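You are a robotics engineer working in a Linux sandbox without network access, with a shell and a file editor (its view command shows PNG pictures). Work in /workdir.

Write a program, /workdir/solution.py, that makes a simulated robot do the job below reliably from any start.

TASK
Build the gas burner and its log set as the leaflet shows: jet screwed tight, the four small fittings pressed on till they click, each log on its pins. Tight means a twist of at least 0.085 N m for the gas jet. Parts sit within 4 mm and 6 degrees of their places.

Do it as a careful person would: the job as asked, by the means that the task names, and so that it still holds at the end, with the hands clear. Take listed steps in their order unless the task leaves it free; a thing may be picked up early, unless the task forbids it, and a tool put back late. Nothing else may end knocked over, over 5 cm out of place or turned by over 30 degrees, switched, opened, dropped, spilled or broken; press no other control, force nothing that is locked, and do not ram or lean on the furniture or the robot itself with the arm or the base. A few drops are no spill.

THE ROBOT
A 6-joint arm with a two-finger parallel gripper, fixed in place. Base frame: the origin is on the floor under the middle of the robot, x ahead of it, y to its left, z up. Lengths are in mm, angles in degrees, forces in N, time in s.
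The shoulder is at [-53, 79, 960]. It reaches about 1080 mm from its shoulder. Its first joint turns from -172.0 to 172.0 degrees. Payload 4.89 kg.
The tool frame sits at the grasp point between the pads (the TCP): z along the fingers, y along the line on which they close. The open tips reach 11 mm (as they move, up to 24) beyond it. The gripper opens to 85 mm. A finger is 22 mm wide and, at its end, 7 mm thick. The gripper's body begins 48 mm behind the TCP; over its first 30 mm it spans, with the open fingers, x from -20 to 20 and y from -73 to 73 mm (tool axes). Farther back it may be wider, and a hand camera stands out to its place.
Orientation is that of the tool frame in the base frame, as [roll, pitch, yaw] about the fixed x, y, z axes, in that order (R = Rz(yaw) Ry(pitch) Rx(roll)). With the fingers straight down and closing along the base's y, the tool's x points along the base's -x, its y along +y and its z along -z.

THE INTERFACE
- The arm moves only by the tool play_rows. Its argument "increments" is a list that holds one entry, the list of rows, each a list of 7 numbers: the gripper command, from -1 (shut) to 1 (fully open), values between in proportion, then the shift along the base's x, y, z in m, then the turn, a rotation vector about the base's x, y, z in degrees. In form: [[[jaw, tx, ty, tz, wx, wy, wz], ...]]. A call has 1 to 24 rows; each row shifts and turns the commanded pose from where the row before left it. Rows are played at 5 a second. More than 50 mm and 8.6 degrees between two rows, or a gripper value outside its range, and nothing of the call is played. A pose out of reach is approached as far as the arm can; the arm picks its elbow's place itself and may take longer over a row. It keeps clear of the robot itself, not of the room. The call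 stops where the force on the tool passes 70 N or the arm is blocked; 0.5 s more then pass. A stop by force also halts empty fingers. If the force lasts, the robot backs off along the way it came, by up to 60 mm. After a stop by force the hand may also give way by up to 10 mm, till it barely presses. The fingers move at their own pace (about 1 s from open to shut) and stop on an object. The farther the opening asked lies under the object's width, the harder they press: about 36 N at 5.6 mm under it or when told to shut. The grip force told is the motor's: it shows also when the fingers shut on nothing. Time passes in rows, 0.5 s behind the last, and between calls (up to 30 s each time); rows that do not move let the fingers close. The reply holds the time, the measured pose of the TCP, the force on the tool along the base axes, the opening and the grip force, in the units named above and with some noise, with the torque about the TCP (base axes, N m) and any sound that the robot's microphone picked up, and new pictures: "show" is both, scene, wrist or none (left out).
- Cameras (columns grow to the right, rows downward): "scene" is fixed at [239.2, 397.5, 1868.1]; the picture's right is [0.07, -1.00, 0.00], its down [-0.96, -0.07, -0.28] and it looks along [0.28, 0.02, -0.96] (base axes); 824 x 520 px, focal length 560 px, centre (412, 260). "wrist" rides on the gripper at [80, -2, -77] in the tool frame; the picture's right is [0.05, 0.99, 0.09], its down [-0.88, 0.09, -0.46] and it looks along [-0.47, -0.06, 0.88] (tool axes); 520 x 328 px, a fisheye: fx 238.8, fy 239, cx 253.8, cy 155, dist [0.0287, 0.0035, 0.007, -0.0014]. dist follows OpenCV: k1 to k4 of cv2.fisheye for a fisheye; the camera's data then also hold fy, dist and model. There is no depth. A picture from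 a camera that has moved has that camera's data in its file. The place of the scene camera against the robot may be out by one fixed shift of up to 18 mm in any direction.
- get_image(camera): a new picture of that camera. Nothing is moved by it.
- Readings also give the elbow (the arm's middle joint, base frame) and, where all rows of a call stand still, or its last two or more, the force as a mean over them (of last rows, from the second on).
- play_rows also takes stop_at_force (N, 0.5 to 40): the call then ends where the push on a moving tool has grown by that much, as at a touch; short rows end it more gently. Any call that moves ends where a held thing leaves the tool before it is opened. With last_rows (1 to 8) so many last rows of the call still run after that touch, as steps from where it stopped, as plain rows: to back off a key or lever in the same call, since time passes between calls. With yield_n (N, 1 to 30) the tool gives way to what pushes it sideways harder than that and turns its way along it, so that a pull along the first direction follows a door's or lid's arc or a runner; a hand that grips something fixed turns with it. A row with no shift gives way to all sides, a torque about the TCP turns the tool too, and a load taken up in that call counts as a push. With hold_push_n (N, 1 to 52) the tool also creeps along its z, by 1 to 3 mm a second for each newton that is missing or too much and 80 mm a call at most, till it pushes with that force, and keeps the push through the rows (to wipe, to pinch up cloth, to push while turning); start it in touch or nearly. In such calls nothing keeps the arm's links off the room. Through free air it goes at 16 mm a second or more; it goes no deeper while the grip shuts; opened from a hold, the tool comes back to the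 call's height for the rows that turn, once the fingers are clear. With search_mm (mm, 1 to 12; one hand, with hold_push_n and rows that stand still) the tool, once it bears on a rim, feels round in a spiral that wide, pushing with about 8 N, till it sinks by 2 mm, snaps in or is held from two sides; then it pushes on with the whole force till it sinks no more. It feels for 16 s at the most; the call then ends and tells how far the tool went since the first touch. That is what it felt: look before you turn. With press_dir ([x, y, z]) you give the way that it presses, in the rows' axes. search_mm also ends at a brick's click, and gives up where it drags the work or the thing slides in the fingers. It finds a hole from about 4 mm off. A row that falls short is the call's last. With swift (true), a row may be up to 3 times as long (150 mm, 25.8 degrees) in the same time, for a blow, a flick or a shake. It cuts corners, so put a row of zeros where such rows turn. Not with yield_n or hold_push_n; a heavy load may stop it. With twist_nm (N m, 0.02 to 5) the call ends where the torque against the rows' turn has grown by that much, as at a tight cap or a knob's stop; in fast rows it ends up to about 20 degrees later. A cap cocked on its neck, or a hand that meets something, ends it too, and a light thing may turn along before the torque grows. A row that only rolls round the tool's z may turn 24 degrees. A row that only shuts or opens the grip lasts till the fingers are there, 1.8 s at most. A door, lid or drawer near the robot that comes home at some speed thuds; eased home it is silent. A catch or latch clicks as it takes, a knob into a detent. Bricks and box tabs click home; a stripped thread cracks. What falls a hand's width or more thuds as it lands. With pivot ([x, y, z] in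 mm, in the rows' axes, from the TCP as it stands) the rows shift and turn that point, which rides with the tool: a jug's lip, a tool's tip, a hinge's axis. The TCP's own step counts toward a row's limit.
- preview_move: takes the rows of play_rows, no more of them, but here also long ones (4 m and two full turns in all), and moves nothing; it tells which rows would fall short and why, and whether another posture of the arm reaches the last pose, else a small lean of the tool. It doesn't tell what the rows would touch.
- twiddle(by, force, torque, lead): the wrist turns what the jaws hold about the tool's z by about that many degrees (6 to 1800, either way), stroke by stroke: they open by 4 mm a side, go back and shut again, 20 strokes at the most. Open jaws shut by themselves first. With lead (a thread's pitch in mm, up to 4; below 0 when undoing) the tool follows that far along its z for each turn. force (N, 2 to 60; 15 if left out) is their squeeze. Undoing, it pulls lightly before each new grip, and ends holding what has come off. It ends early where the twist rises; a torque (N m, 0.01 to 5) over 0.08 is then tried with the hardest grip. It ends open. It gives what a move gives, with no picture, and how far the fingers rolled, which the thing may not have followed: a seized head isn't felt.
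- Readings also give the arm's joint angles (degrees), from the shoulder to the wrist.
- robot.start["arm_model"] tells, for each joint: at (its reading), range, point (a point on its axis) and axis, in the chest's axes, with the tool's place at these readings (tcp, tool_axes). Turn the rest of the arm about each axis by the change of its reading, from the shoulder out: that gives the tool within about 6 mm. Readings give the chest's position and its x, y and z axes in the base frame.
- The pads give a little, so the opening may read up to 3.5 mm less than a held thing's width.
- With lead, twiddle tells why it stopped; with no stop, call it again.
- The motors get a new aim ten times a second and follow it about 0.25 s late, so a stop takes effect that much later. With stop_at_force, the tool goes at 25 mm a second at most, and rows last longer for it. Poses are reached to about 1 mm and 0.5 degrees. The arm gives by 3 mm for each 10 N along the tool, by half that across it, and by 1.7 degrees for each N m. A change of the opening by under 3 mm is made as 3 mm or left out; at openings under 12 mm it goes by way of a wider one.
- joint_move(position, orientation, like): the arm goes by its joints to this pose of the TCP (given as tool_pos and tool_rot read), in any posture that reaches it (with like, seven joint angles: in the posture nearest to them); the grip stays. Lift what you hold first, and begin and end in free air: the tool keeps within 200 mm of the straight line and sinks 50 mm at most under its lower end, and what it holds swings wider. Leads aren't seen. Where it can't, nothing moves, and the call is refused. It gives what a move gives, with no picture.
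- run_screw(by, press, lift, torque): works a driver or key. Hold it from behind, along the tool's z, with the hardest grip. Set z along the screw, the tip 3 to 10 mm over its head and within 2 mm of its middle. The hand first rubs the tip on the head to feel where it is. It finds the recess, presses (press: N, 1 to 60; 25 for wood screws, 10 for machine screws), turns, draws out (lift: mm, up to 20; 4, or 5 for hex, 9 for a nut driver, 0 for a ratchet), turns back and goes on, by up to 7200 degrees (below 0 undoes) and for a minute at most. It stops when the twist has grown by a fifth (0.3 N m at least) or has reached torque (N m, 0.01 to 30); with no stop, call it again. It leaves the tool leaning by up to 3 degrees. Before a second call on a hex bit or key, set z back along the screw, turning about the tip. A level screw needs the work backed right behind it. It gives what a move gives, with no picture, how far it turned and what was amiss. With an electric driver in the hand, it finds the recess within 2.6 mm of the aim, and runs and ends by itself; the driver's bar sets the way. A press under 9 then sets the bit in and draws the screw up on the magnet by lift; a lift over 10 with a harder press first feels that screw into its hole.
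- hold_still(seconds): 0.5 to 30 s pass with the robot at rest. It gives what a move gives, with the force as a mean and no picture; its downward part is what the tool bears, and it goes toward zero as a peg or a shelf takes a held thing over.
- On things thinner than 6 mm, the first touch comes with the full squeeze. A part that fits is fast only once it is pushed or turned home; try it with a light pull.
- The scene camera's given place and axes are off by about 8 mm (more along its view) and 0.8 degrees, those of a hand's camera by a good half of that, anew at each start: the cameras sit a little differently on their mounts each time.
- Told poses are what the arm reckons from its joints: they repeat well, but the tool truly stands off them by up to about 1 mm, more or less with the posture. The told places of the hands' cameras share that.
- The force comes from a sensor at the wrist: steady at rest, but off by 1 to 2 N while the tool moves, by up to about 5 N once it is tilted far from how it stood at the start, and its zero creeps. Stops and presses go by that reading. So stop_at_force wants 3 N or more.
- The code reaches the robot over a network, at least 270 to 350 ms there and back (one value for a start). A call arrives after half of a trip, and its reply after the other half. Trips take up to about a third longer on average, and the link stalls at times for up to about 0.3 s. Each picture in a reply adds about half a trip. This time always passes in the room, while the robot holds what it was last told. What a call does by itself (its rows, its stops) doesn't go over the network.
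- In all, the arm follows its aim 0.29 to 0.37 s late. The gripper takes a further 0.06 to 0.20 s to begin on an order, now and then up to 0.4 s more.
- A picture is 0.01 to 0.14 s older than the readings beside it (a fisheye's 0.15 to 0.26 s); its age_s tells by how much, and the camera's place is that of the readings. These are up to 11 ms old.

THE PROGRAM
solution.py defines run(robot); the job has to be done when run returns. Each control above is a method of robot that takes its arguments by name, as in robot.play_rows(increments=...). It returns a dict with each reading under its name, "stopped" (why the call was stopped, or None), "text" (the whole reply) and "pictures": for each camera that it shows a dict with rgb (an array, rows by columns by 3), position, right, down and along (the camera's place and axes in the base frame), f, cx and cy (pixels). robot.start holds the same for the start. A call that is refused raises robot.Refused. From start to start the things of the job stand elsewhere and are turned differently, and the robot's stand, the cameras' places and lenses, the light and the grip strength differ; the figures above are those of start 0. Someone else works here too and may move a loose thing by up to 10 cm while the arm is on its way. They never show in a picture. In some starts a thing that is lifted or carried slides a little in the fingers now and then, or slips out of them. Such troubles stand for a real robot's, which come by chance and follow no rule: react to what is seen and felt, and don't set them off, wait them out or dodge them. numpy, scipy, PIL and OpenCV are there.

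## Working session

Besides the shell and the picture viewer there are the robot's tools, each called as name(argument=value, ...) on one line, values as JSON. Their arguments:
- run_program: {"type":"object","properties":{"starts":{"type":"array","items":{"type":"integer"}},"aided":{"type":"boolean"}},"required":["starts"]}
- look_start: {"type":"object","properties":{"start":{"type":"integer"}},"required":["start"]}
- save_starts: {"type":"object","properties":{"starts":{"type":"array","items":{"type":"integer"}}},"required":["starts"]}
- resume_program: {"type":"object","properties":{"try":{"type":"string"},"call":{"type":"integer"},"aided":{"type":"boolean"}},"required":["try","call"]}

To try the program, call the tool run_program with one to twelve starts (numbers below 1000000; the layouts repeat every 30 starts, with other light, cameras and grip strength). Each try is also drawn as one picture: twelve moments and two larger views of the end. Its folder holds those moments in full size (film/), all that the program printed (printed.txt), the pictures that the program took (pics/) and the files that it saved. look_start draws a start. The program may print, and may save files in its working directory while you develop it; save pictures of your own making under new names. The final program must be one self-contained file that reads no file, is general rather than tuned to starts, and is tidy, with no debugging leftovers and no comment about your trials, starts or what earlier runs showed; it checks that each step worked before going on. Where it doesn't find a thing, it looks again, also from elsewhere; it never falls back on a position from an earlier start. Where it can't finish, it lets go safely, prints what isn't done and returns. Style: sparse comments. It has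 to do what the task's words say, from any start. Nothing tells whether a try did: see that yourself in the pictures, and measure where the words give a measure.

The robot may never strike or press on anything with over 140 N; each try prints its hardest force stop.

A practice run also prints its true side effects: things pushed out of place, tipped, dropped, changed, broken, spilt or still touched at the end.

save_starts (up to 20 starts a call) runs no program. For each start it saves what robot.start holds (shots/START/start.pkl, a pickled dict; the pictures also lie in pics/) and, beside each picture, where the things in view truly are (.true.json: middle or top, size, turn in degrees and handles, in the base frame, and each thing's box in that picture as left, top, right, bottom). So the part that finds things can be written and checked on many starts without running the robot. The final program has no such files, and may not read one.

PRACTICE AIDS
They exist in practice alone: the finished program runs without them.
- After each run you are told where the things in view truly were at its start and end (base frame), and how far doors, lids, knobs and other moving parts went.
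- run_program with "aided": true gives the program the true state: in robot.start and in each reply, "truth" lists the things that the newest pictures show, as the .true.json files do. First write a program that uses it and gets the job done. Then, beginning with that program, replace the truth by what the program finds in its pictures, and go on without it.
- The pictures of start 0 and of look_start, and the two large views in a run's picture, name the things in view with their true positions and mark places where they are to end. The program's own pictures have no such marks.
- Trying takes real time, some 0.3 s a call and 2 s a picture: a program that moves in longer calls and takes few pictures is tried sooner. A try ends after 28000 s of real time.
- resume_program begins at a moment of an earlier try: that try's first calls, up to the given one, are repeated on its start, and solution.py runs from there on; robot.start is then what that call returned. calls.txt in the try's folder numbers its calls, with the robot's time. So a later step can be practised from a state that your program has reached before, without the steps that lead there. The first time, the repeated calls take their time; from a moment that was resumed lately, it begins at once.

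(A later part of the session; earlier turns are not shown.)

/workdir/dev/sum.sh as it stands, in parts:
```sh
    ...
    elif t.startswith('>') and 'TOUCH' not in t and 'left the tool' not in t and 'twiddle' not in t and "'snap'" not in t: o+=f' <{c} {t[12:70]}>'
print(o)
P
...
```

run_program(starts=[482,484,485,487,489,491], aided=true)

```text
start 482: the program ran to its end; ended at 2310 s after 838 calls; force stops 0; side effects: none; picture: runs/079_start482/film.png
truly, at the start (base frame, mm): burner bar middle [621.0, -212.0, 745.0], turned -49.0 degrees; grate bar middle [278.0, -549.0, 770.0], turned -114.0 degrees; grate bar middle [167.0, -612.0, 770.0], turned -167.0 degrees; oak log middle [894.0, -83.0, 755.0], turned -26.0 degrees; ash log middle [738.0, -119.0, 755.0], turned 136.0 degrees; birch log middle [106.0, -766.0, 743.0], turned -167.0 degrees; charred log middle [472.0, -781.0, 743.0], turned -139.0 degrees; birch log middle [331.0, -725.0, 743.0], turned -135.0 degrees; gas jet middle [55.0, -673.0, 740.0], turned 7.0 degrees; pilot hood middle [279.0, -381.0, 739.0], turned 104.0 degrees; spark electrode middle [400.0, -631.0, 739.0], turned -2.0 degrees; flame sensor middle [285.0, -486.0, 738.0], turned 137.0 degrees; igniter button middle [495.0, -630.0, 741.0], turned -89.0 degrees; wooden rest middle [661.0, -229.0, 735.0], turned -152.0 degrees; burner pan middle [506.0, -397.0, 756.0], turned -133.0 degrees
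truly, at the end (base frame, mm): burner bar middle [521.0, -407.0, 776.0], turned -133.0 degrees; grate bar middle [465.0, -468.0, 786.0], turned -133.0 degrees; grate bar middle [573.0, -350.0, 786.0], turned -132.0 degrees; oak log middle [553.0, -440.0, 827.0], turned 48.0 degrees; ash log middle [486.0, -379.0, 827.0], turned -133.0 degrees; birch log middle [466.0, -467.0, 849.0], turned 113.0 degrees; charred log middle [521.0, -410.0, 849.0], turned 137.0 degrees; birch log middle [573.0, -351.0, 849.0], turned 162.0 degrees; pilot hood middle [500.0, -276.0, 769.0], turned 62.0 degrees; spark electrode middle [470.0, -309.0, 771.0], turned -179.0 degrees; flame sensor middle [439.0, -342.0, 773.0], turned 166.0 degrees; igniter button middle [368.0, -420.0, 761.0], turned -17.0 degrees; burner pan middle [506.0, -397.0, 756.0], turned -132.0 degrees; wooden rest middle [661.0, -229.0, 735.0], turned -152.0 degrees; leaflet middle [767.0, -570.0, 863.0], turned -123.0 degrees

start 484: the program ran to its end; ended at 1007 s after 270 calls; force stops 0; side effects: none; picture: runs/079_start484/film.png
truly, at the start (base frame, mm): burner bar middle [254.0, 711.0, 748.0], turned 64.0 degrees; grate bar middle [676.0, 516.0, 772.0], turned -44.0 degrees; grate bar middle [650.0, 369.0, 772.0], turned -34.0 degrees; oak log middle [165.0, 747.0, 758.0], turned 59.0 degrees; ash log middle [-33.0, 827.0, 758.0], turned 174.0 degrees; birch log middle [820.0, 342.0, 745.0], turned -57.0 degrees; charred log middle [814.0, 648.0, 745.0], turned -135.0 degrees; birch log middle [644.0, 716.0, 745.0], turned 145.0 degrees; gas jet middle [402.0, 471.0, 743.0], turned 125.0 degrees; pilot hood middle [686.0, 279.0, 742.0], turned -31.0 degrees; spark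 electrode middle [751.0, 471.0, 742.0], turned 71.0 degrees; flame sensor middle [443.0, 777.0, 740.0], turned 38.0 degrees; igniter button middle [468.0, 386.0, 744.0], turned -63.0 degrees; burner pan middle [432.0, 622.0, 758.0], turned -30.0 degrees
truly, at the end (base frame, mm): burner bar middle [-21.0, 783.0, 747.0], turned -4.0 degrees; grate bar middle [676.0, 516.0, 772.0], turned -44.0 degrees; grate bar middle [650.0, 369.0, 772.0], turned -34.0 degrees; oak log middle [165.0, 747.0, 758.0], turned 59.0 degrees; ash log middle [-33.0, 827.0, 758.0], turned 174.0 degrees; birch log middle [820.0, 342.0, 745.0], turned -57.0 degrees; charred log middle [814.0, 648.0, 745.0], turned -135.0 degrees; birch log middle [644.0, 716.0, 745.0], turned 145.0 degrees; gas jet middle [335.0, 699.0, 765.0], turned -90.0 degrees; pilot hood middle [686.0, 279.0, 742.0], turned -31.0 degrees; spark electrode middle [751.0, 471.0, 742.0], turned 71.0 degrees; flame sensor middle [444.0, 775.0, 740.0], turned -15.0 degrees; igniter button middle [468.0, 386.0, 744.0], turned -63.0 degrees; wooden rest middle [245.0, 727.0, 737.0], turned -30.0 degrees
Stopped: the burner bar could not be mounted

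start 485: the program ran to its end; ended at 2170 s after 828 calls; force stops 0; side effects: none; picture: runs/079_start485/film.png
truly, at the start (base frame, mm): burner bar middle [681.0, 19.0, 759.0], turned 146.0 degrees; grate bar middle [328.0, -330.0, 785.0], turned -114.0 degrees; grate bar middle [300.0, -400.0, 785.0], turned -124.0 degrees; oak log middle [783.0, 66.0, 771.0], turned -51.0 degrees; ash log middle [762.0, 196.0, 771.0], turned -38.0 degrees; birch log middle [357.0, -261.0, 758.0], turned -47.0 degrees; charred log middle [292.0, -538.0, 758.0], turned -74.0 degrees; birch log middle [457.0, -414.0, 758.0], turned 73.0 degrees; gas jet middle [183.0, -446.0, 756.0], turned 139.0 degrees; pilot hood middle [575.0, -569.0, 755.0], turned -44.0 degrees; spark electrode middle [446.0, -82.0, 755.0], turned -58.0 degrees; flame sensor middle [373.0, -476.0, 753.0], turned -141.0 degrees; igniter button middle [603.0, -410.0, 757.0], turned 127.0 degrees; burner pan middle [576.0, -167.0, 771.0], turned -126.0 degrees; wooden rest middle [708.0, 32.0, 750.0], turned -139.0 degrees
truly, at the end (base frame, mm): burner bar middle [591.0, -175.0, 791.0], turned -126.0 degrees; grate bar middle [637.0, -113.0, 801.0], turned -126.0 degrees; grate bar middle [542.0, -242.0, 801.0], turned 54.0 degrees; oak log middle [626.0, -204.0, 843.0], turned 54.0 degrees; ash log middle [553.0, -151.0, 843.0], turned -126.0 degrees; birch log middle [636.0, -114.0, 864.0], turned 169.0 degrees; charred log middle [590.0, -178.0, 864.0], turned -36.0 degrees; birch log middle [542.0, -241.0, 864.0], turned 119.0 degrees; pilot hood middle [556.0, -47.0, 784.0], turned 110.0 degrees; spark electrode middle [529.0, -83.0, 786.0], turned -121.0 degrees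; flame sensor middle [503.0, -120.0, 788.0], turned -125.0 degrees; igniter button middle [441.0, -204.0, 777.0], turned -44.0 degrees; burner pan middle [575.0, -167.0, 771.0], turned -126.0 degrees; wooden rest middle [708.0, 32.0, 750.0], turned -140.0 degrees; leaflet middle [913.0, -320.0, 879.0], turned -131.0 degrees

start 487: the program ran to its end; ended at 2226 s after 903 calls; force stops 0; side effects: none; picture: runs/079_start487/film.png
truly, at the start (base frame, mm): burner bar middle [143.0, 701.0, 758.0], turned 56.0 degrees; grate bar middle [50.0, 926.0, 782.0], turned 159.0 degrees; grate bar middle [547.0, 395.0, 782.0], turned -25.0 degrees; oak log middle [58.0, 765.0, 768.0], turned 63.0 degrees; ash log middle [371.0, 397.0, 768.0], turned -39.0 degrees; birch log middle [810.0, 532.0, 755.0], turned 122.0 degrees; charred log middle [619.0, 299.0, 755.0], turned 32.0 degrees; birch log middle [694.0, 433.0, 755.0], turned 48.0 degrees; gas jet middle [497.0, 758.0, 753.0], turned -125.0 degrees; pilot hood middle [605.0, 514.0, 752.0], turned -140.0 degrees; spark electrode middle [722.0, 273.0, 752.0], turned -31.0 degrees; flame sensor middle [609.0, 367.0, 750.0], turned -85.0 degrees; igniter button middle [585.0, 633.0, 754.0], turned 140.0 degrees
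truly, at the end (base frame, mm): burner bar middle [398.0, 627.0, 788.0], turned -43.0 degrees; grate bar middle [458.0, 571.0, 798.0], turned -43.0 degrees; grate bar middle [341.0, 680.0, 798.0], turned -43.0 degrees; oak log middle [431.0, 658.0, 840.0], turned 137.0 degrees; ash log middle [369.0, 592.0, 840.0], turned 137.0 degrees; birch log middle [458.0, 571.0, 861.0], turned 22.0 degrees; charred log middle [400.0, 626.0, 861.0], turned -133.0 degrees; birch log middle [342.0, 679.0, 861.0], turned 72.0 degrees; pilot hood middle [266.0, 607.0, 781.0], turned 149.0 degrees; spark electrode middle [299.0, 576.0, 783.0], turned -43.0 degrees; flame sensor middle [332.0, 546.0, 785.0], turned -55.0 degrees; igniter button middle [409.0, 474.0, 774.0], turned 98.0 degrees; burner pan middle [387.0, 612.0, 768.0], turned -43.0 degrees; wooden rest middle [131.0, 683.0, 747.0], turned -39.0 degrees; leaflet middle [651.0, 838.0, 876.0], turned -35.0 degrees

start 489: the program ran to its end; ended at 3641 s after 1204 calls; force stops 0; side effects: none; picture: runs/079_start489/film.png
truly, at the start (base frame, mm): burner bar middle [634.0, -267.0, 763.0], turned 128.0 degrees; grate bar middle [250.0, -287.0, 787.0], turned 138.0 degrees; grate bar middle [192.0, -524.0, 787.0], turned -76.0 degrees; oak log middle [879.0, -64.0, 773.0], turned -66.0 degrees; ash log middle [676.0, -134.0, 773.0], turned -22.0 degrees; birch log middle [63.0, -568.0, 760.0], turned -35.0 degrees; charred log middle [444.0, -772.0, 760.0], turned 126.0 degrees; birch log middle [244.0, -737.0, 760.0], turned -30.0 degrees; gas jet middle [232.0, -406.0, 758.0], turned -159.0 degrees; pilot hood middle [168.0, -481.0, 757.0], turned -151.0 degrees; spark electrode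 middle [290.0, -619.0, 757.0], turned -32.0 degrees; flame sensor middle [119.0, -647.0, 755.0], turned 147.0 degrees; igniter button middle [396.0, -584.0, 759.0], turned -145.0 degrees; burner pan middle [445.0, -361.0, 773.0], turned -139.0 degrees; wooden rest middle [617.0, -228.0, 752.0], turned -132.0 degrees; leaflet middle [735.0, -578.0, 881.0], turned -142.0 degrees
truly, at the end (base frame, mm): burner bar middle [787.0, -262.0, 759.0], turned 143.0 degrees; grate bar middle [250.0, -287.0, 787.0], turned 138.0 degrees; grate bar middle [192.0, -524.0, 787.0], turned -76.0 degrees; oak log middle [879.0, -64.0, 773.0], turned -66.0 degrees; ash log middle [695.0, -12.0, 773.0], turned -120.0 degrees; birch log middle [63.0, -568.0, 760.0], turned -35.0 degrees; charred log middle [444.0, -772.0, 760.0], turned 126.0 degrees; birch log middle [244.0, -737.0, 760.0], turned -30.0 degrees; gas jet middle [549.0, -295.0, 780.0], turned -140.0 degrees; pilot hood middle [168.0, -481.0, 757.0], turned -151.0 degrees; spark electrode middle [290.0, -619.0, 757.0], turned -32.0 degrees; flame sensor middle [119.0, -647.0, 755.0], turned 147.0 degrees; igniter button middle [396.0, -584.0, 759.0], turned -145.0 degrees; wooden rest middle [617.0, -228.0, 752.0], turned -132.0 degrees; leaflet middle [735.0, -578.0, 881.0], turned -142.0 degrees
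Stopped: the burner bar could not be mounted

start 491: the program ran to its end; ended at 1839 s after 725 calls; force stops 0; side effects: none; picture: runs/079_start491/film.png
truly, at the start (base frame, mm): burner bar middle [566.0, 397.0, 746.0], turned 29.0 degrees; grate bar middle [700.0, -93.0, 770.0], turned -60.0 degrees; grate bar middle [672.0, -183.0, 770.0], turned -53.0 degrees; oak log middle [598.0, 635.0, 756.0], turned -149.0 degrees; ash log middle [562.0, 505.0, 756.0], turned 28.0 degrees; birch log middle [998.0, -45.0, 743.0], turned -104.0 degrees; charred log middle [679.0, -309.0, 743.0], turned -44.0 degrees; birch log middle [849.0, -181.0, 743.0], turned -50.0 degrees; gas jet middle [795.0, 16.0, 741.0], turned 29.0 degrees; pilot hood middle [969.0, 118.0, 740.0], turned 106.0 degrees; spark electrode middle [678.0, -15.0, 740.0], turned 82.0 degrees; flame sensor middle [848.0, 105.0, 738.0], turned -37.0 degrees; igniter button middle [829.0, -9.0, 742.0], turned 117.0 degrees; burner pan middle [648.0, 192.0, 756.0], turned -127.0 degrees; wooden rest middle [597.0, 413.0, 735.0], turned -60.0 degrees
truly, at the end (base frame, mm): burner bar middle [664.0, 184.0, 776.0], turned -127.0 degrees; grate bar middle [711.0, 246.0, 786.0], turned 53.0 degrees; grate bar middle [614.0, 118.0, 786.0], turned 53.0 degrees; oak log middle [699.0, 155.0, 828.0], turned -127.0 degrees; ash log middle [627.0, 209.0, 828.0], turned 53.0 degrees; birch log middle [616.0, 119.0, 849.0], turned 118.0 degrees; charred log middle [663.0, 182.0, 849.0], turned 143.0 degrees; birch log middle [711.0, 245.0, 849.0], turned -11.0 degrees; pilot hood middle [631.0, 312.0, 769.0], turned 112.0 degrees; spark electrode middle [603.0, 276.0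, 771.0], turned 144.0 degrees; flame sensor middle [576.0, 241.0, 773.0], turned 113.0 degrees; igniter button middle [513.0, 157.0, 762.0], turned 15.0 degrees; burner pan middle [648.0, 192.0, 756.0], turned -127.0 degrees; wooden rest middle [597.0, 413.0, 735.0], turned -60.0 degrees; leaflet middle [940.0, 392.0, 864.0], turned -72.0 degrees
```

```bash
cd /workdir; dev/sum.sh 079
```

```text
== 079_start482 ga bu pi sp f fl ig
   [281 grate bar DROPPED on grate bar] (spot@300 0.29) gr (spot@325 0.0) (spot@332 0.16) (spot@346 0.28) (spot@360 0.32) (spot@374 0.26)
   [374 grate bar the grate bar is not to be seen] f (meas@404 0.83) <411  {'out of reach, approached as far as the arm can': 'row 2>
   [411 grate bar no free way for the arm] f gr (last@482 0.01) (spot@485 0.0)
   [509 ash log DROPPED on charred log] (spot@521 0.35) (spot@528 0.48) (spot@537 0.33) (spot@544 0.54) (spot@553 0.31) (spot@560 0.44) (spot@569 0.33) (spot@585 0.37) as oa
   [647 birch log DROPPED on charred log] f <683  {'out of reach, approached as far as the arm can': 'row 4> f f (meas@729 0.47) <734  {'out of reach, approached as far as the arm can': 'row 5> f bi bi ch JUDGE ok 2.48
== 079_start484 ga f
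   [124 burner bar DROPPED on oak log] f f
   [213 in the way ash log]
   [216 burner bar the ash log cannot be reached]
   [226 in the way ash log]
   [229 burner bar the ash log cannot be reached]
   [239 in the way ash log]
   [242 burner bar the ash log cannot be reached]
   [252 in the way ash log]
   [255 burner bar the ash log cannot be reached] (spot@265 0.49)
   [265 in the way ash log]
   [268 burner bar the ash log cannot be reached]
   [270 [('burner bar', np.float64(482.5), 26.0, 90), ('pilot hood', np.float64(484.6), 0, 89), ('spark electr]
== 079_start485 ga bu pi sp f fl ig
   [288 grate bar DROPPED on grate bar] f (last@310 0.50) gr
   [374 grate bar DROPPED on birch log] (spot@385 0.02) f gr
   [466 ash log DROPPED on oak log] (spot@478 0.08) f f f (last@547 0.41) as oa bi
   [679 birch log DROPPED on charred log] f f (last@734 0.35) (meas@742 0.44) f bi ch JUDGE ok 1.49
== 079_start487 ga bu f pi sp fl ig
   [316 grate bar SLIP] f gr
   [403 grate bar DROPPED on oak log] f
   [436 grate bar SLIP] f f gr as (reg@579 0.57) oa
   [608 birch log DROPPED on burner pan] f f f f (last@710 0.42) (meas@715 0.29) f bi
   [794 birch log DROPPED on charred log] f bi ch JUDGE ok 1.98
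== 079_start489 ga
   [90 burner bar DROPPED on oak log] f <126 stopped in row 6: the arm was blocked (forearm on somethin> <127  {'hardest press of base, trunk or arm so far': '75 N', 's> <128  {'hardest press of base, trunk or arm so far': '75 N', 's> <129  {'hardest press of base, trunk or arm so far': '75 N', 's> <130  {'hardest press of base, trunk or arm so far': '75 N', 's> <132  {'hardest press of base, trunk or arm so far': '75 N', 's> <133  {'hardest press of base, trunk or arm so far': '75 N', 's> <135  {'hardest press of base, trunk or arm so far': '75 N', 's> <136  {'hardest press of base, trunk or arm so far': '75 N', 's> <138  {'hardest press of base, trunk or arm so far': '75 N', 's> <140  {'hardest press of base, trunk or arm so far': '75 N', 's> <141  {'hardest press of base, trunk or arm so far': '75 N', 's> <143  {'hardest press of base, trunk or arm so far': '75 N', 's> <144  {'hardest press of base, trunk or arm so far': '75 N', 's> f <146  {'hardest press of base, trunk or arm so far': '75 N', 's> <147  {'hardest press of base, trunk or arm so far': '75 N', 's> <149  {'hardest press of base, trunk or arm so far': '75 N', 's> <150  {'hardest press of base, trunk or arm so far': '75 N', 's> <151  {'hardest press of base, trunk or arm so far': '75 N', 's> <152  {'hardest press of base, trunk or arm so far': '75 N', 's> <153  {'hardest press of base, trunk or arm so far': '75 N', 's> <154  {'hardest press of base, trunk or arm so far': '75 N', 's> <156  {'hardest press of base, trunk or arm so far': '75 N', 's> <157  {'hardest press of base, trunk or arm so far': '75 N', 's> <158  {'hardest press of base, trunk or arm so far': '75 N', 's> <159  {'hardest press of base, trunk or arm so far': '75 N', 's> <160  {'hardest press of base, trunk or arm so far':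 '75 N', 's> <161  {'hardest press of base, trunk or arm so far': '75 N', 's> <162  {'hardest press of base, trunk or arm so far': '75 N', 's> <163  {'hardest press of base, trunk or arm so far': '75 N', 's> <165  {'hardest press of base, trunk or arm so far': '75 N', 's> <166  {'hardest press of base, trunk or arm so far': '75 N', 's> <168  {'hardest press of base, trunk or arm so far': '75 N', 's> <169  {'hardest press of base, trunk or arm so far': '75 N', 's> f <171  {'hardest press of base, trunk or arm so far': '75 N', 's> <172  {'hardest press of base, trunk or arm so far': '75 N', 's> <173  {'hardest press of base, trunk or arm so far': '75 N', 's> (last@174 0.50) <175  {'hardest press of base, trunk or arm so far': '75 N', 's> <176  {'hardest press of base, trunk or arm so far': '75 N', 's> <177  {'hardest press of base, trunk or arm so far': '75 N', 's> <178  {'hardest press of base, trunk or arm so far': '75 N', 's> <179  {'hardest press of base, trunk or arm so far': '75 N', 's> <181  {'hardest press of base, trunk or arm so far': '75 N', 's> <182  {'hardest press of base, trunk or arm so far': '75 N', 's> <183  {'hardest press of base, trunk or arm so far': '75 N', 's> <184  {'hardest press of base, trunk or arm so far': '75 N', 's> <185  {'the forearm leant on something, up to 58 N': '', 'harde> <186  {'the forearm leant on something, up to 58 N': '', 'harde> <187 stopped in row 2: the arm was blocked (forearm on somethin> <188  {'hardest press of base, trunk or arm so far': '75 N', 's> <189  {'hardest press of base, trunk or arm so far': '75 N', 's> <191  {'hardest press of base, trunk or arm so far': '75 N', 's> <192  {'hardest press of base, trunk or arm so far': '75 N', 's> <194  {'hardest press of base, trunk or arm so far': '75 N', 's> <195  {'hardest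 press of base, trunk or arm so far': '75 N', 's> f <197  {'hardest press of base, trunk or arm so far': '75 N', 's> <198  {'hardest press of base, trunk or arm so far': '75 N', 's> <199  {'hardest press of base, trunk or arm so far': '75 N', 's> <201  {'hardest press of base, trunk or arm so far': '75 N', 's> <202  {'hardest press of base, trunk or arm so far': '75 N', 's> <203  {'hardest press of base, trunk or arm so far': '75 N', 's> <204  {'hardest press of base, trunk or arm so far': '75 N', 's> <205  {'hardest press of base, trunk or arm so far': '75 N', 's> <207  {'hardest press of base, trunk or arm so far': '75 N', 's> <208  {'hardest press of base, trunk or arm so far': '75 N', 's> <209  {'hardest press of base, trunk or arm so far': '75 N', 's> <210  {'hardest press of base, trunk or arm so far': '75 N', 's> <211  {'hardest press of base, trunk or arm so far': '75 N', 's> <212  {'hardest press of base, trunk or arm so far': '75 N', 's> <213  {'hardest press of base, trunk or arm so far': '75 N', 's> <215  {'hardest press of base, trunk or arm so far': '75 N', 's> <216  {'hardest press of base, trunk or arm so far': '75 N', 's> <218  {'hardest press of base, trunk or arm so far': '75 N', 's> <219  {'hardest press of base, trunk or arm so far': '75 N', 's> <221  {'hardest press of base, trunk or arm so far': '75 N', 's> <223  {'hardest press of base, trunk or arm so far': '75 N', 's> <224  {'hardest press of base, trunk or arm so far': '75 N', 's> <226  {'hardest press of base, trunk or arm so far': '75 N', 's> <227  {'hardest press of base, trunk or arm so far': '75 N', 's>
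   [228 in the way ash log] <229  {'hardest press of base, trunk or arm so far': '75 N', 's> f <231  {'hardest press of base, trunk or arm so far': '75 N', 's> <232  {'hardest press of base, trunk or arm so far': '75 N', 's> <234  {'hardest press of base, trunk or arm so far': '75 N', 's> <235  {'hardest press of base, trunk or arm so far': '75 N', 's> <236  {'hardest press of base, trunk or arm so far': '75 N', 's> <237  {'hardest press of base, trunk or arm so far': '75 N', 's> <238  {'hardest press of base, trunk or arm so far': '75 N', 's> <240  {'hardest press of base, trunk or arm so far': '75 N', 's> <241  {'hardest press of base, trunk or arm so far': '75 N', 's> <243  {'hardest press of base, trunk or arm so far': '75 N', 's> <244  {'hardest press of base, trunk or arm so far': '75 N', 's> <245  {'hardest press of base, trunk or arm so far': '75 N', 's> <246  {'hardest press of base, trunk or arm so far': '75 N', 's> <248  {'hardest press of base, trunk or arm so far': '75 N', 's> <249  {'hardest press of base, trunk or arm so far': '75 N', 's> <250  {'hardest press of base, trunk or arm so far': '75 N', 's> <252  {'hardest press of base, trunk or arm so far': '75 N', 's> <253  {'hardest press of base, trunk or arm so far': '75 N', 's> f <255  {'hardest press of base, trunk or arm so far': '75 N', 's> <256  {'hardest press of base, trunk or arm so far': '75 N', 's> <258  {'hardest press of base, trunk or arm so far': '75 N', 's> <259  {'hardest press of base, trunk or arm so far': '75 N', 's> <260  {'hardest press of base, trunk or arm so far': '75 N', 's> <261  {'hardest press of base, trunk or arm so far': '75 N', 's> <262  {'hardest press of base, trunk or arm so far': '75 N', 's> <264  {'hardest press of base, trunk or arm so far': '75 N', 's> <265  {'hardest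 press of base, trunk or arm so far': '75 N', 's> <266  {'hardest press of base, trunk or arm so far': '75 N', 's> <267  {'hardest press of base, trunk or arm so far': '75 N', 's> <268  {'hardest press of base, trunk or arm so far': '75 N', 's> <269  {'hardest press of base, trunk or arm so far': '75 N', 's> <270  {'hardest press of base, trunk or arm so far': '75 N', 's> <272  {'hardest press of base, trunk or arm so far': '75 N', 's> <273  {'hardest press of base, trunk or arm so far': '75 N', 's> <274  {'hardest press of base, trunk or arm so far': '75 N', 's> <276  {'hardest press of base, trunk or arm so far': '75 N', 's> <277  {'hardest press of base, trunk or arm so far': '75 N', 's> <279  {'hardest press of base, trunk or arm so far': '75 N', 's> <281  {'hardest press of base, trunk or arm so far': '75 N', 's> <282  {'hardest press of base, trunk or arm so far': '75 N', 's> <284  {'hardest press of base, trunk or arm so far': '75 N', 's> <285  {'hardest press of base, trunk or arm so far': '75 N', 's> f <287  {'hardest press of base, trunk or arm so far': '75 N', 's> <288  {'hardest press of base, trunk or arm so far': '75 N', 's> <289  {'hardest press of base, trunk or arm so far': '75 N', 's> <291  {'hardest press of base, trunk or arm so far': '75 N', 's> <292  {'hardest press of base, trunk or arm so far': '75 N', 's> <293  {'hardest press of base, trunk or arm so far': '75 N', 's> <294  {'hardest press of base, trunk or arm so far': '75 N', 's> <295  {'hardest press of base, trunk or arm so far': '75 N', 's> <297  {'hardest press of base, trunk or arm so far': '75 N', 's> <298  {'hardest press of base, trunk or arm so far': '75 N', 's> <299  {'hardest press of base, trunk or arm so far': '75 N', 's> <300  {'hardest press of base, trunk or arm so far': '75 N',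 's> <301  {'hardest press of base, trunk or arm so far': '75 N', 's> <302  {'hardest press of base, trunk or arm so far': '75 N', 's> <304  {'hardest press of base, trunk or arm so far': '75 N', 's> <305  {'hardest press of base, trunk or arm so far': '75 N', 's> <306  {'hardest press of base, trunk or arm so far': '75 N', 's> <308  {'hardest press of base, trunk or arm so far': '75 N', 's> <309  {'hardest press of base, trunk or arm so far': '75 N', 's> <311  {'hardest press of base, trunk or arm so far': '75 N', 's> <313  {'hardest press of base, trunk or arm so far': '75 N', 's> <314  {'hardest press of base, trunk or arm so far': '75 N', 's> <315  {'hardest press of base, trunk or arm so far': '75 N', 's> <317  {'hardest press of base, trunk or arm so far': '75 N', 's> <318  {'hardest press of base, trunk or arm so far': '75 N', 's> f <320  {'hardest press of base, trunk or arm so far': '75 N', 's> <321  {'hardest press of base, trunk or arm so far': '75 N', 's> <323  {'hardest press of base, trunk or arm so far': '75 N', 's> <324  {'hardest press of base, trunk or arm so far': '75 N', 's> <325  {'hardest press of base, trunk or arm so far': '75 N', 's> <326  {'hardest press of base, trunk or arm so far': '75 N', 's> <328  {'hardest press of base, trunk or arm so far': '75 N', 's> <329  {'hardest press of base, trunk or arm so far': '75 N', 's> <330  {'hardest press of base, trunk or arm so far': '75 N', 's> <331  {'hardest press of base, trunk or arm so far': '75 N', 's> <332  {'hardest press of base, trunk or arm so far': '75 N', 's> <333  {'hardest press of base, trunk or arm so far': '75 N', 's>
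   [333 burner bar the burner bar could not be taken] <334  {'hardest press of base, trunk or arm so far': '75 N', 's> <335  {'hardest press of base, trunk or arm so far': '75 N', 's> <336  {'hardest press of base, trunk or arm so far': '75 N', 's> <337  {'hardest press of base, trunk or arm so far': '75 N', 's> <339  {'hardest press of base, trunk or arm so far': '75 N', 's> <340  {'hardest press of base, trunk or arm so far': '75 N', 's> <342  {'hardest press of base, trunk or arm so far': '75 N', 's> <343  {'hardest press of base, trunk or arm so far': '75 N', 's> <345  {'hardest press of base, trunk or arm so far': '75 N', 's> <347  {'hardest press of base, trunk or arm so far': '75 N', 's> <348  {'hardest press of base, trunk or arm so far': '75 N', 's> <350  {'hardest press of base, trunk or arm so far': '75 N', 's> <351  {'hardest press of base, trunk or arm so far': '75 N', 's> f <353  {'hardest press of base, trunk or arm so far': '75 N', 's> <354  {'hardest press of base, trunk or arm so far': '75 N', 's> <355  {'hardest press of base, trunk or arm so far': '75 N', 's> <357  {'hardest press of base, trunk or arm so far': '75 N', 's> <358  {'hardest press of base, trunk or arm so far': '75 N', 's> <359  {'hardest press of base, trunk or arm so far': '75 N', 's> <360  {'hardest press of base, trunk or arm so far': '75 N', 's> <361  {'hardest press of base, trunk or arm so far': '75 N', 's> <362  {'hardest press of base, trunk or arm so far': '75 N', 's> <363  {'hardest press of base, trunk or arm so far': '75 N', 's> <365  {'hardest press of base, trunk or arm so far': '75 N', 's> <366  {'hardest press of base, trunk or arm so far': '75 N', 's> <367  {'hardest press of base, trunk or arm so far': '75 N', 's> <368  {'hardest press of base, trunk or arm so far': '75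 N', 's> <369  {'hardest press of base, trunk or arm so far': '75 N', 's> <370  {'hardest press of base, trunk or arm so far': '75 N', 's> <371  {'hardest press of base, trunk or arm so far': '75 N', 's> <373  {'hardest press of base, trunk or arm so far': '75 N', 's> <374  {'hardest press of base, trunk or arm so far': '75 N', 's> <375  {'hardest press of base, trunk or arm so far': '75 N', 's> <377  {'hardest press of base, trunk or arm so far': '75 N', 's> <378  {'hardest press of base, trunk or arm so far': '75 N', 's> <380  {'hardest press of base, trunk or arm so far': '75 N', 's> <382  {'hardest press of base, trunk or arm so far': '75 N', 's> <383  {'hardest press of base, trunk or arm so far': '75 N', 's> <384  {'hardest press of base, trunk or arm so far': '75 N', 's> <386  {'hardest press of base, trunk or arm so far': '75 N', 's> <387  {'hardest press of base, trunk or arm so far': '75 N', 's> f <389  {'hardest press of base, trunk or arm so far': '75 N', 's> <390  {'hardest press of base, trunk or arm so far': '75 N', 's> <392  {'hardest press of base, trunk or arm so far': '75 N', 's> <393  {'hardest press of base, trunk or arm so far': '75 N', 's> <394  {'hardest press of base, trunk or arm so far': '75 N', 's> <395  {'hardest press of base, trunk or arm so far': '75 N', 's> <396  {'hardest press of base, trunk or arm so far': '75 N', 's> <398  {'hardest press of base, trunk or arm so far': '75 N', 's> <399  {'hardest press of base, trunk or arm so far': '75 N', 's> <400  {'hardest press of base, trunk or arm so far': '75 N', 's> <401  {'hardest press of base, trunk or arm so far': '75 N', 's> <402  {'hardest press of base, trunk or arm so far': '75 N', 's> <403  {'hardest press of base, trunk or arm so far': '75 N', 's> <404  {'hardest press of base, trunk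 or arm so far': '75 N', 's> <406  {'hardest press of base, trunk or arm so far': '75 N', 's> <407  {'hardest press of base, trunk or arm so far': '75 N', 's> <409  {'hardest press of base, trunk or arm so far': '75 N', 's> <410  {'hardest press of base, trunk or arm so far': '75 N', 's> <412  {'hardest press of base, trunk or arm so far': '75 N', 's> <414  {'hardest press of base, trunk or arm so far': '75 N', 's> <415  {'hardest press of base, trunk or arm so far': '75 N', 's> <417  {'hardest press of base, trunk or arm so far': '75 N', 's> <418  {'hardest press of base, trunk or arm so far': '75 N', 's> f <420  {'hardest press of base, trunk or arm so far': '75 N', 's> <421  {'hardest press of base, trunk or arm so far': '75 N', 's> <422  {'hardest press of base, trunk or arm so far': '75 N', 's> <424  {'hardest press of base, trunk or arm so far': '75 N', 's> <425  {'hardest press of base, trunk or arm so far': '75 N', 's> <426  {'hardest press of base, trunk or arm so far': '75 N', 's> <427  {'hardest press of base, trunk or arm so far': '75 N', 's> <428  {'hardest press of base, trunk or arm so far': '75 N', 's> <429  {'hardest press of base, trunk or arm so far': '75 N', 's> <431  {'hardest press of base, trunk or arm so far': '75 N', 's> <432  {'hardest press of base, trunk or arm so far': '75 N', 's> <433  {'hardest press of base, trunk or arm so far': '75 N', 's> <434  {'hardest press of base, trunk or arm so far': '75 N', 's> <435  {'hardest press of base, trunk or arm so far': '75 N', 's> <436  {'hardest press of base, trunk or arm so far': '75 N', 's> <438  {'hardest press of base, trunk or arm so far': '75 N', 's> <439  {'hardest press of base, trunk or arm so far': '75 N', 's> <440  {'hardest press of base, trunk or arm so far': '75 N', 's> <442  {'hardest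 press of base, trunk or arm so far': '75 N', 's> <443  {'hardest press of base, trunk or arm so far': '75 N', 's> <445  {'hardest press of base, trunk or arm so far': '75 N', 's> <447  {'hardest press of base, trunk or arm so far': '75 N', 's> <448  {'hardest press of base, trunk or arm so far': '75 N', 's> <449  {'hardest press of base, trunk or arm so far': '75 N', 's> <451  {'hardest press of base, trunk or arm so far': '75 N', 's> <452  {'hardest press of base, trunk or arm so far': '75 N', 's> f <454  {'hardest press of base, trunk or arm so far': '75 N', 's> <455  {'hardest press of base, trunk or arm so far': '75 N', 's> <457  {'hardest press of base, trunk or arm so far': '75 N', 's> <458  {'hardest press of base, trunk or arm so far': '75 N', 's> <459  {'hardest press of base, trunk or arm so far': '75 N', 's> <460  {'hardest press of base, trunk or arm so far': '75 N', 's> <461  {'hardest press of base, trunk or arm so far': '75 N', 's> <463  {'hardest press of base, trunk or arm so far': '75 N', 's> <464  {'hardest press of base, trunk or arm so far': '75 N', 's> <465  {'hardest press of base, trunk or arm so far': '75 N', 's> <466  {'hardest press of base, trunk or arm so far': '75 N', 's> <467  {'hardest press of base, trunk or arm so far': '75 N', 's> <468  {'hardest press of base, trunk or arm so far': '75 N', 's> <469  {'hardest press of base, trunk or arm so far': '75 N', 's> <471  {'hardest press of base, trunk or arm so far': '75 N', 's> <472  {'hardest press of base, trunk or arm so far': '75 N', 's> <474  {'hardest press of base, trunk or arm so far': '75 N', 's> <475  {'hardest press of base, trunk or arm so far': '75 N', 's> <477  {'hardest press of base, trunk or arm so far': '75 N', 's> <479  {'hardest press of base, trunk or arm so far': '75 N',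 's> <480  {'hardest press of base, trunk or arm so far': '75 N', 's> <482  {'hardest press of base, trunk or arm so far': '75 N', 's> <483  {'hardest press of base, trunk or arm so far': '75 N', 's> f <485  {'hardest press of base, trunk or arm so far': '75 N', 's> <486  {'hardest press of base, trunk or arm so far': '75 N', 's> <488  {'hardest press of base, trunk or arm so far': '75 N', 's> <489  {'hardest press of base, trunk or arm so far': '75 N', 's> <490  {'hardest press of base, trunk or arm so far': '75 N', 's> <491  {'hardest press of base, trunk or arm so far': '75 N', 's> <492  {'hardest press of base, trunk or arm so far': '75 N', 's> <493  {'hardest press of base, trunk or arm so far': '75 N', 's> <495  {'hardest press of base, trunk or arm so far': '75 N', 's> <496  {'hardest press of base, trunk or arm so far': '75 N', 's> <497  {'hardest press of base, trunk or arm so far': '75 N', 's> <498  {'hardest press of base, trunk or arm so far': '75 N', 's> <499  {'hardest press of base, trunk or arm so far': '75 N', 's> <500  {'hardest press of base, trunk or arm so far': '75 N', 's> <501  {'hardest press of base, trunk or arm so far': '75 N', 's> <503  {'hardest press of base, trunk or arm so far': '75 N', 's> <504  {'hardest press of base, trunk or arm so far': '75 N', 's> <506  {'hardest press of base, trunk or arm so far': '75 N', 's> <507  {'hardest press of base, trunk or arm so far': '75 N', 's> <509  {'hardest press of base, trunk or arm so far': '75 N', 's> <510  {'hardest press of base, trunk or arm so far': '75 N', 's> <512  {'hardest press of base, trunk or arm so far': '75 N', 's> <513  {'hardest press of base, trunk or arm so far': '75 N', 's> <515  {'hardest press of base, trunk or arm so far': '75 N', 's> <516  {'hardest press of base, trunk or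 arm so far': '75 N', 's> f <518  {'hardest press of base, trunk or arm so far': '75 N', 's> <519  {'hardest press of base, trunk or arm so far': '75 N', 's> <521  {'hardest press of base, trunk or arm so far': '75 N', 's> <522  {'hardest press of base, trunk or arm so far': '75 N', 's> <523  {'hardest press of base, trunk or arm so far': '75 N', 's> <524  {'hardest press of base, trunk or arm so far': '75 N', 's> <525  {'hardest press of base, trunk or arm so far': '75 N', 's> <526  {'hardest press of base, trunk or arm so far': '75 N', 's> <528  {'hardest press of base, trunk or arm so far': '75 N', 's> <529  {'hardest press of base, trunk or arm so far': '75 N', 's> <530  {'hardest press of base, trunk or arm so far': '75 N', 's> <531  {'hardest press of base, trunk or arm so far': '75 N', 's> <532  {'hardest press of base, trunk or arm so far': '75 N', 's> <533  {'hardest press of base, trunk or arm so far': '75 N', 's> <534  {'hardest press of base, trunk or arm so far': '75 N', 's> <536  {'hardest press of base, trunk or arm so far': '75 N', 's> <537  {'hardest press of base, trunk or arm so far': '75 N', 's> <538  {'hardest press of base, trunk or arm so far': '75 N', 's> <540  {'hardest press of base, trunk or arm so far': '75 N', 's> <541  {'hardest press of base, trunk or arm so far': '75 N', 's> <543  {'hardest press of base, trunk or arm so far': '75 N', 's> <545  {'hardest press of base, trunk or arm so far': '75 N', 's> <546  {'hardest press of base, trunk or arm so far': '75 N', 's> <548  {'hardest press of base, trunk or arm so far': '75 N', 's> <549  {'hardest press of base, trunk or arm so far': '75 N', 's> f <551  {'hardest press of base, trunk or arm so far': '75 N', 's> <552  {'hardest press of base, trunk or arm so far': '75 N', 's> <553  {'hardest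 press of base, trunk or arm so far': '75 N', 's> <555  {'hardest press of base, trunk or arm so far': '75 N', 's> <556  {'hardest press of base, trunk or arm so far': '75 N', 's> <557  {'hardest press of base, trunk or arm so far': '75 N', 's> <558  {'hardest press of base, trunk or arm so far': '75 N', 's> <559  {'hardest press of base, trunk or arm so far': '75 N', 's> <561  {'hardest press of base, trunk or arm so far': '75 N', 's> <562  {'hardest press of base, trunk or arm so far': '75 N', 's> <563  {'hardest press of base, trunk or arm so far': '75 N', 's> <564  {'hardest press of base, trunk or arm so far': '75 N', 's> <565  {'hardest press of base, trunk or arm so far': '75 N', 's> <566  {'hardest press of base, trunk or arm so far': '75 N', 's> <567  {'hardest press of base, trunk or arm so far': '75 N', 's> <569  {'hardest press of base, trunk or arm so far': '75 N', 's> <570  {'hardest press of base, trunk or arm so far': '75 N', 's> <571  {'hardest press of base, trunk or arm so far': '75 N', 's> <573  {'hardest press of base, trunk or arm so far': '75 N', 's> <574  {'hardest press of base, trunk or arm so far': '75 N', 's> <576  {'hardest press of base, trunk or arm so far': '75 N', 's> <578  {'hardest press of base, trunk or arm so far': '75 N', 's> <579  {'hardest press of base, trunk or arm so far': '75 N', 's> <580  {'hardest press of base, trunk or arm so far': '75 N', 's> <582  {'hardest press of base, trunk or arm so far': '75 N', 's> <583  {'hardest press of base, trunk or arm so far': '75 N', 's> f <585  {'hardest press of base, trunk or arm so far': '75 N', 's> <586  {'hardest press of base, trunk or arm so far': '75 N', 's> <588  {'hardest press of base, trunk or arm so far': '75 N', 's> <589  {'hardest press of base, trunk or arm so far': '75 N',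 's> <590  {'hardest press of base, trunk or arm so far': '75 N', 's> <591  {'hardest press of base, trunk or arm so far': '75 N', 's> <593  {'hardest press of base, trunk or arm so far': '75 N', 's> <594  {'hardest press of base, trunk or arm so far': '75 N', 's> <595  {'hardest press of base, trunk or arm so far': '75 N', 's> <596  {'hardest press of base, trunk or arm so far': '75 N', 's> <597  {'hardest press of base, trunk or arm so far': '75 N', 's> <598  {'hardest press of base, trunk or arm so far': '75 N', 's> <599  {'hardest press of base, trunk or arm so far': '75 N', 's>
< truncated lines 36-38 >
...so far': '75 N', 's> <1131  {'hardest press of base, trunk or arm so far': '75 N', 's> <1132  {'hardest press of base, trunk or arm so far': '75 N', 's> <1133  {'hardest press of base, trunk or arm so far': '75 N', 's> <1134  {'hardest press of base, trunk or arm so far': '75 N', 's> <1135  {'hardest press of base, trunk or arm so far': '75 N', 's> <1137  {'hardest press of base, trunk or arm so far': '75 N', 's> <1138  {'hardest press of base, trunk or arm so far': '75 N', 's> <1140  {'hardest press of base, trunk or arm so far': '75 N', 's> <1141  {'hardest press of base, trunk or arm so far': '75 N', 's> <1143  {'hardest press of base, trunk or arm so far': '75 N', 's> <1145  {'hardest press of base, trunk or arm so far': '75 N', 's> <1146  {'hardest press of base, trunk or arm so far': '75 N', 's> <1148  {'hardest press of base, trunk or arm so far': '75 N', 's> <1149  {'hardest press of base, trunk or arm so far': '75 N', 's> f <1151  {'hardest press of base, trunk or arm so far': '75 N', 's> <1152  {'hardest press of base, trunk or arm so far': '75 N', 's> <1153  {'hardest press of base, trunk or arm so far': '75 N', 's> <1155  {'hardest press of base, trunk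 or arm so far': '75 N', 's> <1156  {'hardest press of base, trunk or arm so far': '75 N', 's> <1157  {'hardest press of base, trunk or arm so far': '75 N', 's> <1158  {'hardest press of base, trunk or arm so far': '75 N', 's> <1159  {'hardest press of base, trunk or arm so far': '75 N', 's> <1160  {'hardest press of base, trunk or arm so far': '75 N', 's> <1162  {'hardest press of base, trunk or arm so far': '75 N', 's> <1163  {'hardest press of base, trunk or arm so far': '75 N', 's> <1164  {'hardest press of base, trunk or arm so far': '75 N', 's> <1165  {'hardest press of base, trunk or arm so far': '75 N', 's> <1166  {'hardest press of base, trunk or arm so far': '75 N', 's> <1167  {'hardest press of base, trunk or arm so far': '75 N', 's> <1168  {'hardest press of base, trunk or arm so far': '75 N', 's> <1169  {'hardest press of base, trunk or arm so far': '75 N', 's> <1170  {'hardest press of base, trunk or arm so far': '75 N', 's> <1172  {'hardest press of base, trunk or arm so far': '75 N', 's> <1173  {'hardest press of base, trunk or arm so far': '75 N', 's> <1175  {'hardest press of base, trunk or arm so far': '75 N', 's> <1176  {'hardest press of base, trunk or arm so far': '75 N', 's> <1178  {'hardest press of base, trunk or arm so far': '75 N', 's> <1180  {'hardest press of base, trunk or arm so far': '75 N', 's> <1181  {'hardest press of base, trunk or arm so far': '75 N', 's> <1183  {'hardest press of base, trunk or arm so far': '75 N', 's> <1184  {'hardest press of base, trunk or arm so far': '75 N', 's> (spot@1185 0.25) f <1186  {'hardest press of base, trunk or arm so far': '75 N', 's> <1187  {'hardest press of base, trunk or arm so far': '75 N', 's> <1188  {'hardest press of base, trunk or arm so far': '75 N', 's> <1190  {'hardest press of base, trunk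 or arm so far': '75 N', 's> <1191  {'hardest press of base, trunk or arm so far': '75 N', 's> <1192  {'hardest press of base, trunk or arm so far': '75 N', 's> <1193  {'hardest press of base, trunk or arm so far': '75 N', 's> <1194  {'hardest press of base, trunk or arm so far': '75 N', 's> <1195  {'hardest press of base, trunk or arm so far': '75 N', 's> <1196  {'hardest press of base, trunk or arm so far': '75 N', 's> <1198  {'hardest press of base, trunk or arm so far': '75 N', 's> <1199  {'hardest press of base, trunk or arm so far': '75 N', 's> <1200  {'hardest press of base, trunk or arm so far': '75 N', 's> <1201  {'hardest press of base, trunk or arm so far': '75 N', 's> <1202  {'hardest press of base, trunk or arm so far': '75 N', 's>
   [1202 burner bar the burner bar could not be taken] <1203  {'hardest press of base, trunk or arm so far': '75 N', 's>
   [1204 [('burner bar', np.float64(348.1), 78.0, 180), ('pilot hood', np.float64(374.0), 0, 89), ('spark elect]
== 079_start491 ga f
   [114 burner bar DROPPED on ash log] f (meas@137 0.1) bu f pi sp.59 sp f fl ig
   [375 grate bar DROPPED on grate bar] f (meas@407 0.83) (meas@438 0.46) gr.48
   [459 grate bar DROPPED on birch log] f gr.52 as oa
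   [595 birch log DROPPED on charred log]
   [615 in the way charred log] f bi f bi ch JUDGE ok 1.87
```

```bash
cd /workdir; sed -i "s/and \"'snap'\" not in t:/and \"'snap'\" not in t and not t[12:].lstrip().startswith(\"{'hardest\"):/; s/^print(o)/print(o[:1200])/" dev/sum.sh; grep -v "play_rows  {'hardest" runs/079_start489/notes.txt | awk -F'[][ ]' '$2>=88 && $2<=335' | grep -v snapshot | cut -c1-210 | head -70
```

```text
[90 315s cpu40] TROUBLE burner bar DROPPED on oak log
[101 344s cpu53] spot burner bar 0.74 off [-0.4  0.1 -0.5] yaw 162.0 tilt 81
[109 378s cpu70] spot burner bar 0.98 off [-1.3 -0.2  0.2] yaw 162.0 tilt 81
[109 378s cpu70] orient 83.57 off [-1.3 -0.2  0.2] yaw 162.0 tilt 81
[109 378s cpu72] spot oak log 0.80 off [-0.3  0.5  0.8] yaw -66.0 tilt 0
[109 378s cpu73] fetch burner bar 8 2.87 [-18. 578. 793.  10.  90.   0.] [ 770.91 -295.88  769.17]
[113 408s cpu73] last look 0.84 [0.79 0.01 0.  ] off [-0.5 -0.2  0.2] yaw 162.0 tilt 81
[119 420s cpu73] gripped 18.00 [-1.9 -0.6 -0.4] [ 0.26 -0.04  0.28]
[120 422s cpu73] lifted 18.00 [-0.3  0.3 -3. ] [0.   0.03 0.01]
[122 427s cpu73] measure 4 [ 0.96 -0.21 -3.35] [ 0.76 -4.8   0.76] 0.76 off [-2.9  1.8 -0.1] yaw 59.0 tilt 33
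[126 437s cpu73]    > play_rows stopped in row 6: the arm was blocked (forearm on something outside); the commanded pose is now the measured one {'the forearm leant on something, up to 75 N': '', 'hardest press
[126 437s cpu73] put 18.07 [-1.6  1.1 -1.1]
[137 465s cpu79] spot burner bar 1.05 off [-0.4 -1.5  0.6] yaw 60.0 tilt 90
[145 493s cpu86] spot burner bar 0.97 off [-0.3 -0.4  1.2] yaw 60.0 tilt 90
[145 493s cpu86] orient 91.02 off [-0.3 -0.4  1.2] yaw 60.0 tilt 90
[145 493s cpu88] fetch burner bar 8 2.76 [-29. 686. 780.  -0.  90.  91.] [ 769.92 -295.3   770.66]
[148 507s cpu88] last look 0.95 [0.11 0.06 0.  ] off [-0.2 -0.3  1.2] yaw 60.0 tilt 90
[152 515s cpu88] gripped 18.00 [-0.7  0.6  0. ] [-0.07 -0.11  0.46]
[153 517s cpu88] lifted 18.00 [-0.2 -0.7 -3.6] [ 0.2  -0.07  0.  ]
[155 522s cpu88] measure 4 [ 0.85 -0.29  6.96] [ 0.65 -0.21  0.65] 0.84 off [ 4.6 -1.  -5.2] yaw 60.0 tilt 41
[159 530s cpu88] put -2.45 [-1.7  0.6 -1.1]
[170 558s cpu95] spot burner bar 0.87 off [ 0.6 -0.7  1.1] yaw 62.0 tilt 90
[170 558s cpu95] orient 81.98 off [ 0.6 -0.7  1.1] yaw 62.0 tilt 90
[170 558s cpu97] fetch burner bar 8 2.90 [-30. 689. 780.   0.  90.  88.] [ 771.13 -296.01  768.84]
[174 579s cpu97] last look 0.50 [0.66 0.25 0.  ] off [ 1.3 -0.5  1.1] yaw 62.0 tilt 90
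[177 586s cpu97] gripped 18.00 [-0.9 -0.3  0.1] [-0.69  0.18 -0.29]
[178 588s cpu97] lifted 18.00 [-0.9 -0.8 -2.8] [ 0.2  -0.16  0.  ]
[180 593s cpu97] measure 4 [ 0.68 -0.36  7.06] [ 0.56 -0.48  0.79] 0.89 off [ 3.8 -1.2 -4.2] yaw 60.0 tilt 32
[185 602s cpu97]    > play_rows  {'the forearm leant on something, up to 58 N': '', 'hardest press of base, trunk or arm so far': '75 N', 'stops so far': 1} [-1.9, 0.3, -0.6] 18.00
[185 602s cpu97] put 5.16 [-1.9  0.3 -0.6]
[186 604s cpu97]    > play_rows  {'the forearm leant on something, up to 58 N': '', 'hardest press of base, trunk or arm so far': '75 N', 'stops so far': 1} [-1.6, 0.8, 2.1] 35.10
[187 605s cpu97]    > play_rows stopped in row 2: the arm was blocked (forearm on something outside); the commanded pose is now the measured one {'the forearm leant on something, up to 31 N': '', 'hardest press
[196 630s cpu105] spot burner bar 0.98 off [1.1 0.5 1.1] yaw 65.0 tilt 90
[196 630s cpu105] orient 85.07 off [1.1 0.5 1.1] yaw 65.0 tilt 90
[196 630s cpu107] fetch burner bar 8 2.84 [-29. 679. 780.   0.  91.  86.] [ 770.7  -295.76  769.48]
[200 650s cpu107] last look 0.75 [-0.12  0.05 -0.  ] off [0.9 0.6 1.1] yaw 65.0 tilt 90
[203 657s cpu107] gripped 18.00 [-0.6 -0.2 -0.1] [ 0.04 -0.05 -0.12]
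[204 659s cpu107] lifted 18.00 [-0.4  0.7 -3. ] [-0.01 -0.11  0.  ]
[206 663s cpu107] measure 4 [ 0.56 -0.14  6.97] [ 0.41 -0.34  0.67] 0.89 off [ 3.6 -0.9 -4.7] yaw 60.0 tilt 35
[209 670s cpu107] put -1.73 [-2.4  1.2 -0.6]
[220 698s cpu113] spot burner bar 0.90 off [0.3 0.  0.8] yaw 62.0 tilt 180
[228 726s cpu121] spot burner bar 0.95 off [-1.  -0.2  0.9] yaw 62.0 tilt 180
[228 726s cpu121] orient 178.46 off [-0.9 -0.1  0.7] yaw 62.0 tilt 180
[228 726s cpu134] TROUBLE in the way ash log
[230 751s cpu134] spot ash log 0.64 off [-0.   0.6  0.8] yaw -22.0 tilt 0
[230 751s cpu135] fetch ash log 8 0.00 [-24. 516. 776.   0.  90.  -3.] [694.83 -11.36 749.22]
[233 760s cpu135] last look 0.73 [ 0.33 -0.22 -0.  ] off [0.3 0.3 0.8] yaw -22.0 tilt 0
[236 767s cpu135] gripped 40.00 [-0.3 -0.9  0.8] [-0.31  0.17  0.11]
[237 769s cpu135] lifted 40.00 [-0.9  0.1 -2.2] [ 0.   -0.13  0.  ]
[239 774s cpu135] measure 4 [-0.12 -0.08 -0.23] [-0.36  0.01  0.07] 0.75 off [0.8 0.4 0.7] yaw -120.0 tilt 0
[242 781s cpu135]    > play_rows stopped in row 6: TOUCH {'hardest press of base, trunk or arm so far': '75 N', 'stops so far': 2} [-0.6, 0.1, -1.4] 40.00
[242 781s cpu135] put 0.53 [-0.6  0.1 -1.4]
[254 815s cpu144] spot burner bar 0.90 off [-0.6  0.5  0.7] yaw 62.0 tilt 180
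[254 815s cpu144] orient -178.62 off [-0.6  0.5  0.6] yaw 62.0 tilt 180
[254 815s cpu148] fetch burner bar 8 6.01 [-30. 703. 779.  -0.  90.  88.] [ 787.46 -271.23  800.79]
[257 833s cpu148] last look 0.98 [ 0.36 -0.05  0.  ] off [-0.2  0.4  0.7] yaw 62.0 tilt 180
[260 840s cpu148] gripped 26.10 [-0.3 -1.  -0.7] [-0.22 -0.45  0.13]
[261 842s cpu148] lifted 26.10 [-1.1 -0.7 -3. ] [ 0.18 -0.19  0.  ]
[263 847s cpu148] measure 4 [0.36 0.7  0.26] [-0.02  0.06 -0.28] 0.74 off [ 0.1 -0.1  0.2] yaw 150.0 tilt 115
[266 854s cpu148] put -1.94 [-3.2  2.3  3. ]
[278 887s cpu155] spot burner bar 0.92 off [-0.2  0.5  1.3] yaw 147.0 tilt 180
[286 914s cpu158] spot burner bar 1.02 off [-0.8  0.9  0.9] yaw 147.0 tilt 180
[286 914s cpu158] orient 178.53 off [-0.9  1.   0.9] yaw 147.0 tilt 180
[286 914s cpu161] fetch burner bar 8 5.93 [-32. 617. 779.   0.  90.   1.] [ 774.69 -223.99  800.77]
[290 931s cpu161] last look 0.96 [ 0.84 -0.67  0.  ] off [-0.   0.4  0.9] yaw 147.0 tilt 180
[293 938s cpu161] gripped 26.10 [-1.5 -0.7 -0.4] [ 0.24 -0.1   0.53]
[294 940s cpu161] lifted 26.10 [-0.2  0.  -2.9] [0.06 0.04 0.02]
[296 945s cpu161] measure 4 [-0.41  0.2   0.26] [-0.04  0.96  0.21] 0.89 off [ 0.7  0.4 -0.2] yaw 120.0 tilt 115
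[299 952s cpu161] put -1.17 [-2.2 -1.1 -4.4]
[310 985s cpu165] spot burner bar 0.92 off [0.  0.1 1.2] yaw 122.0 tilt 180
```

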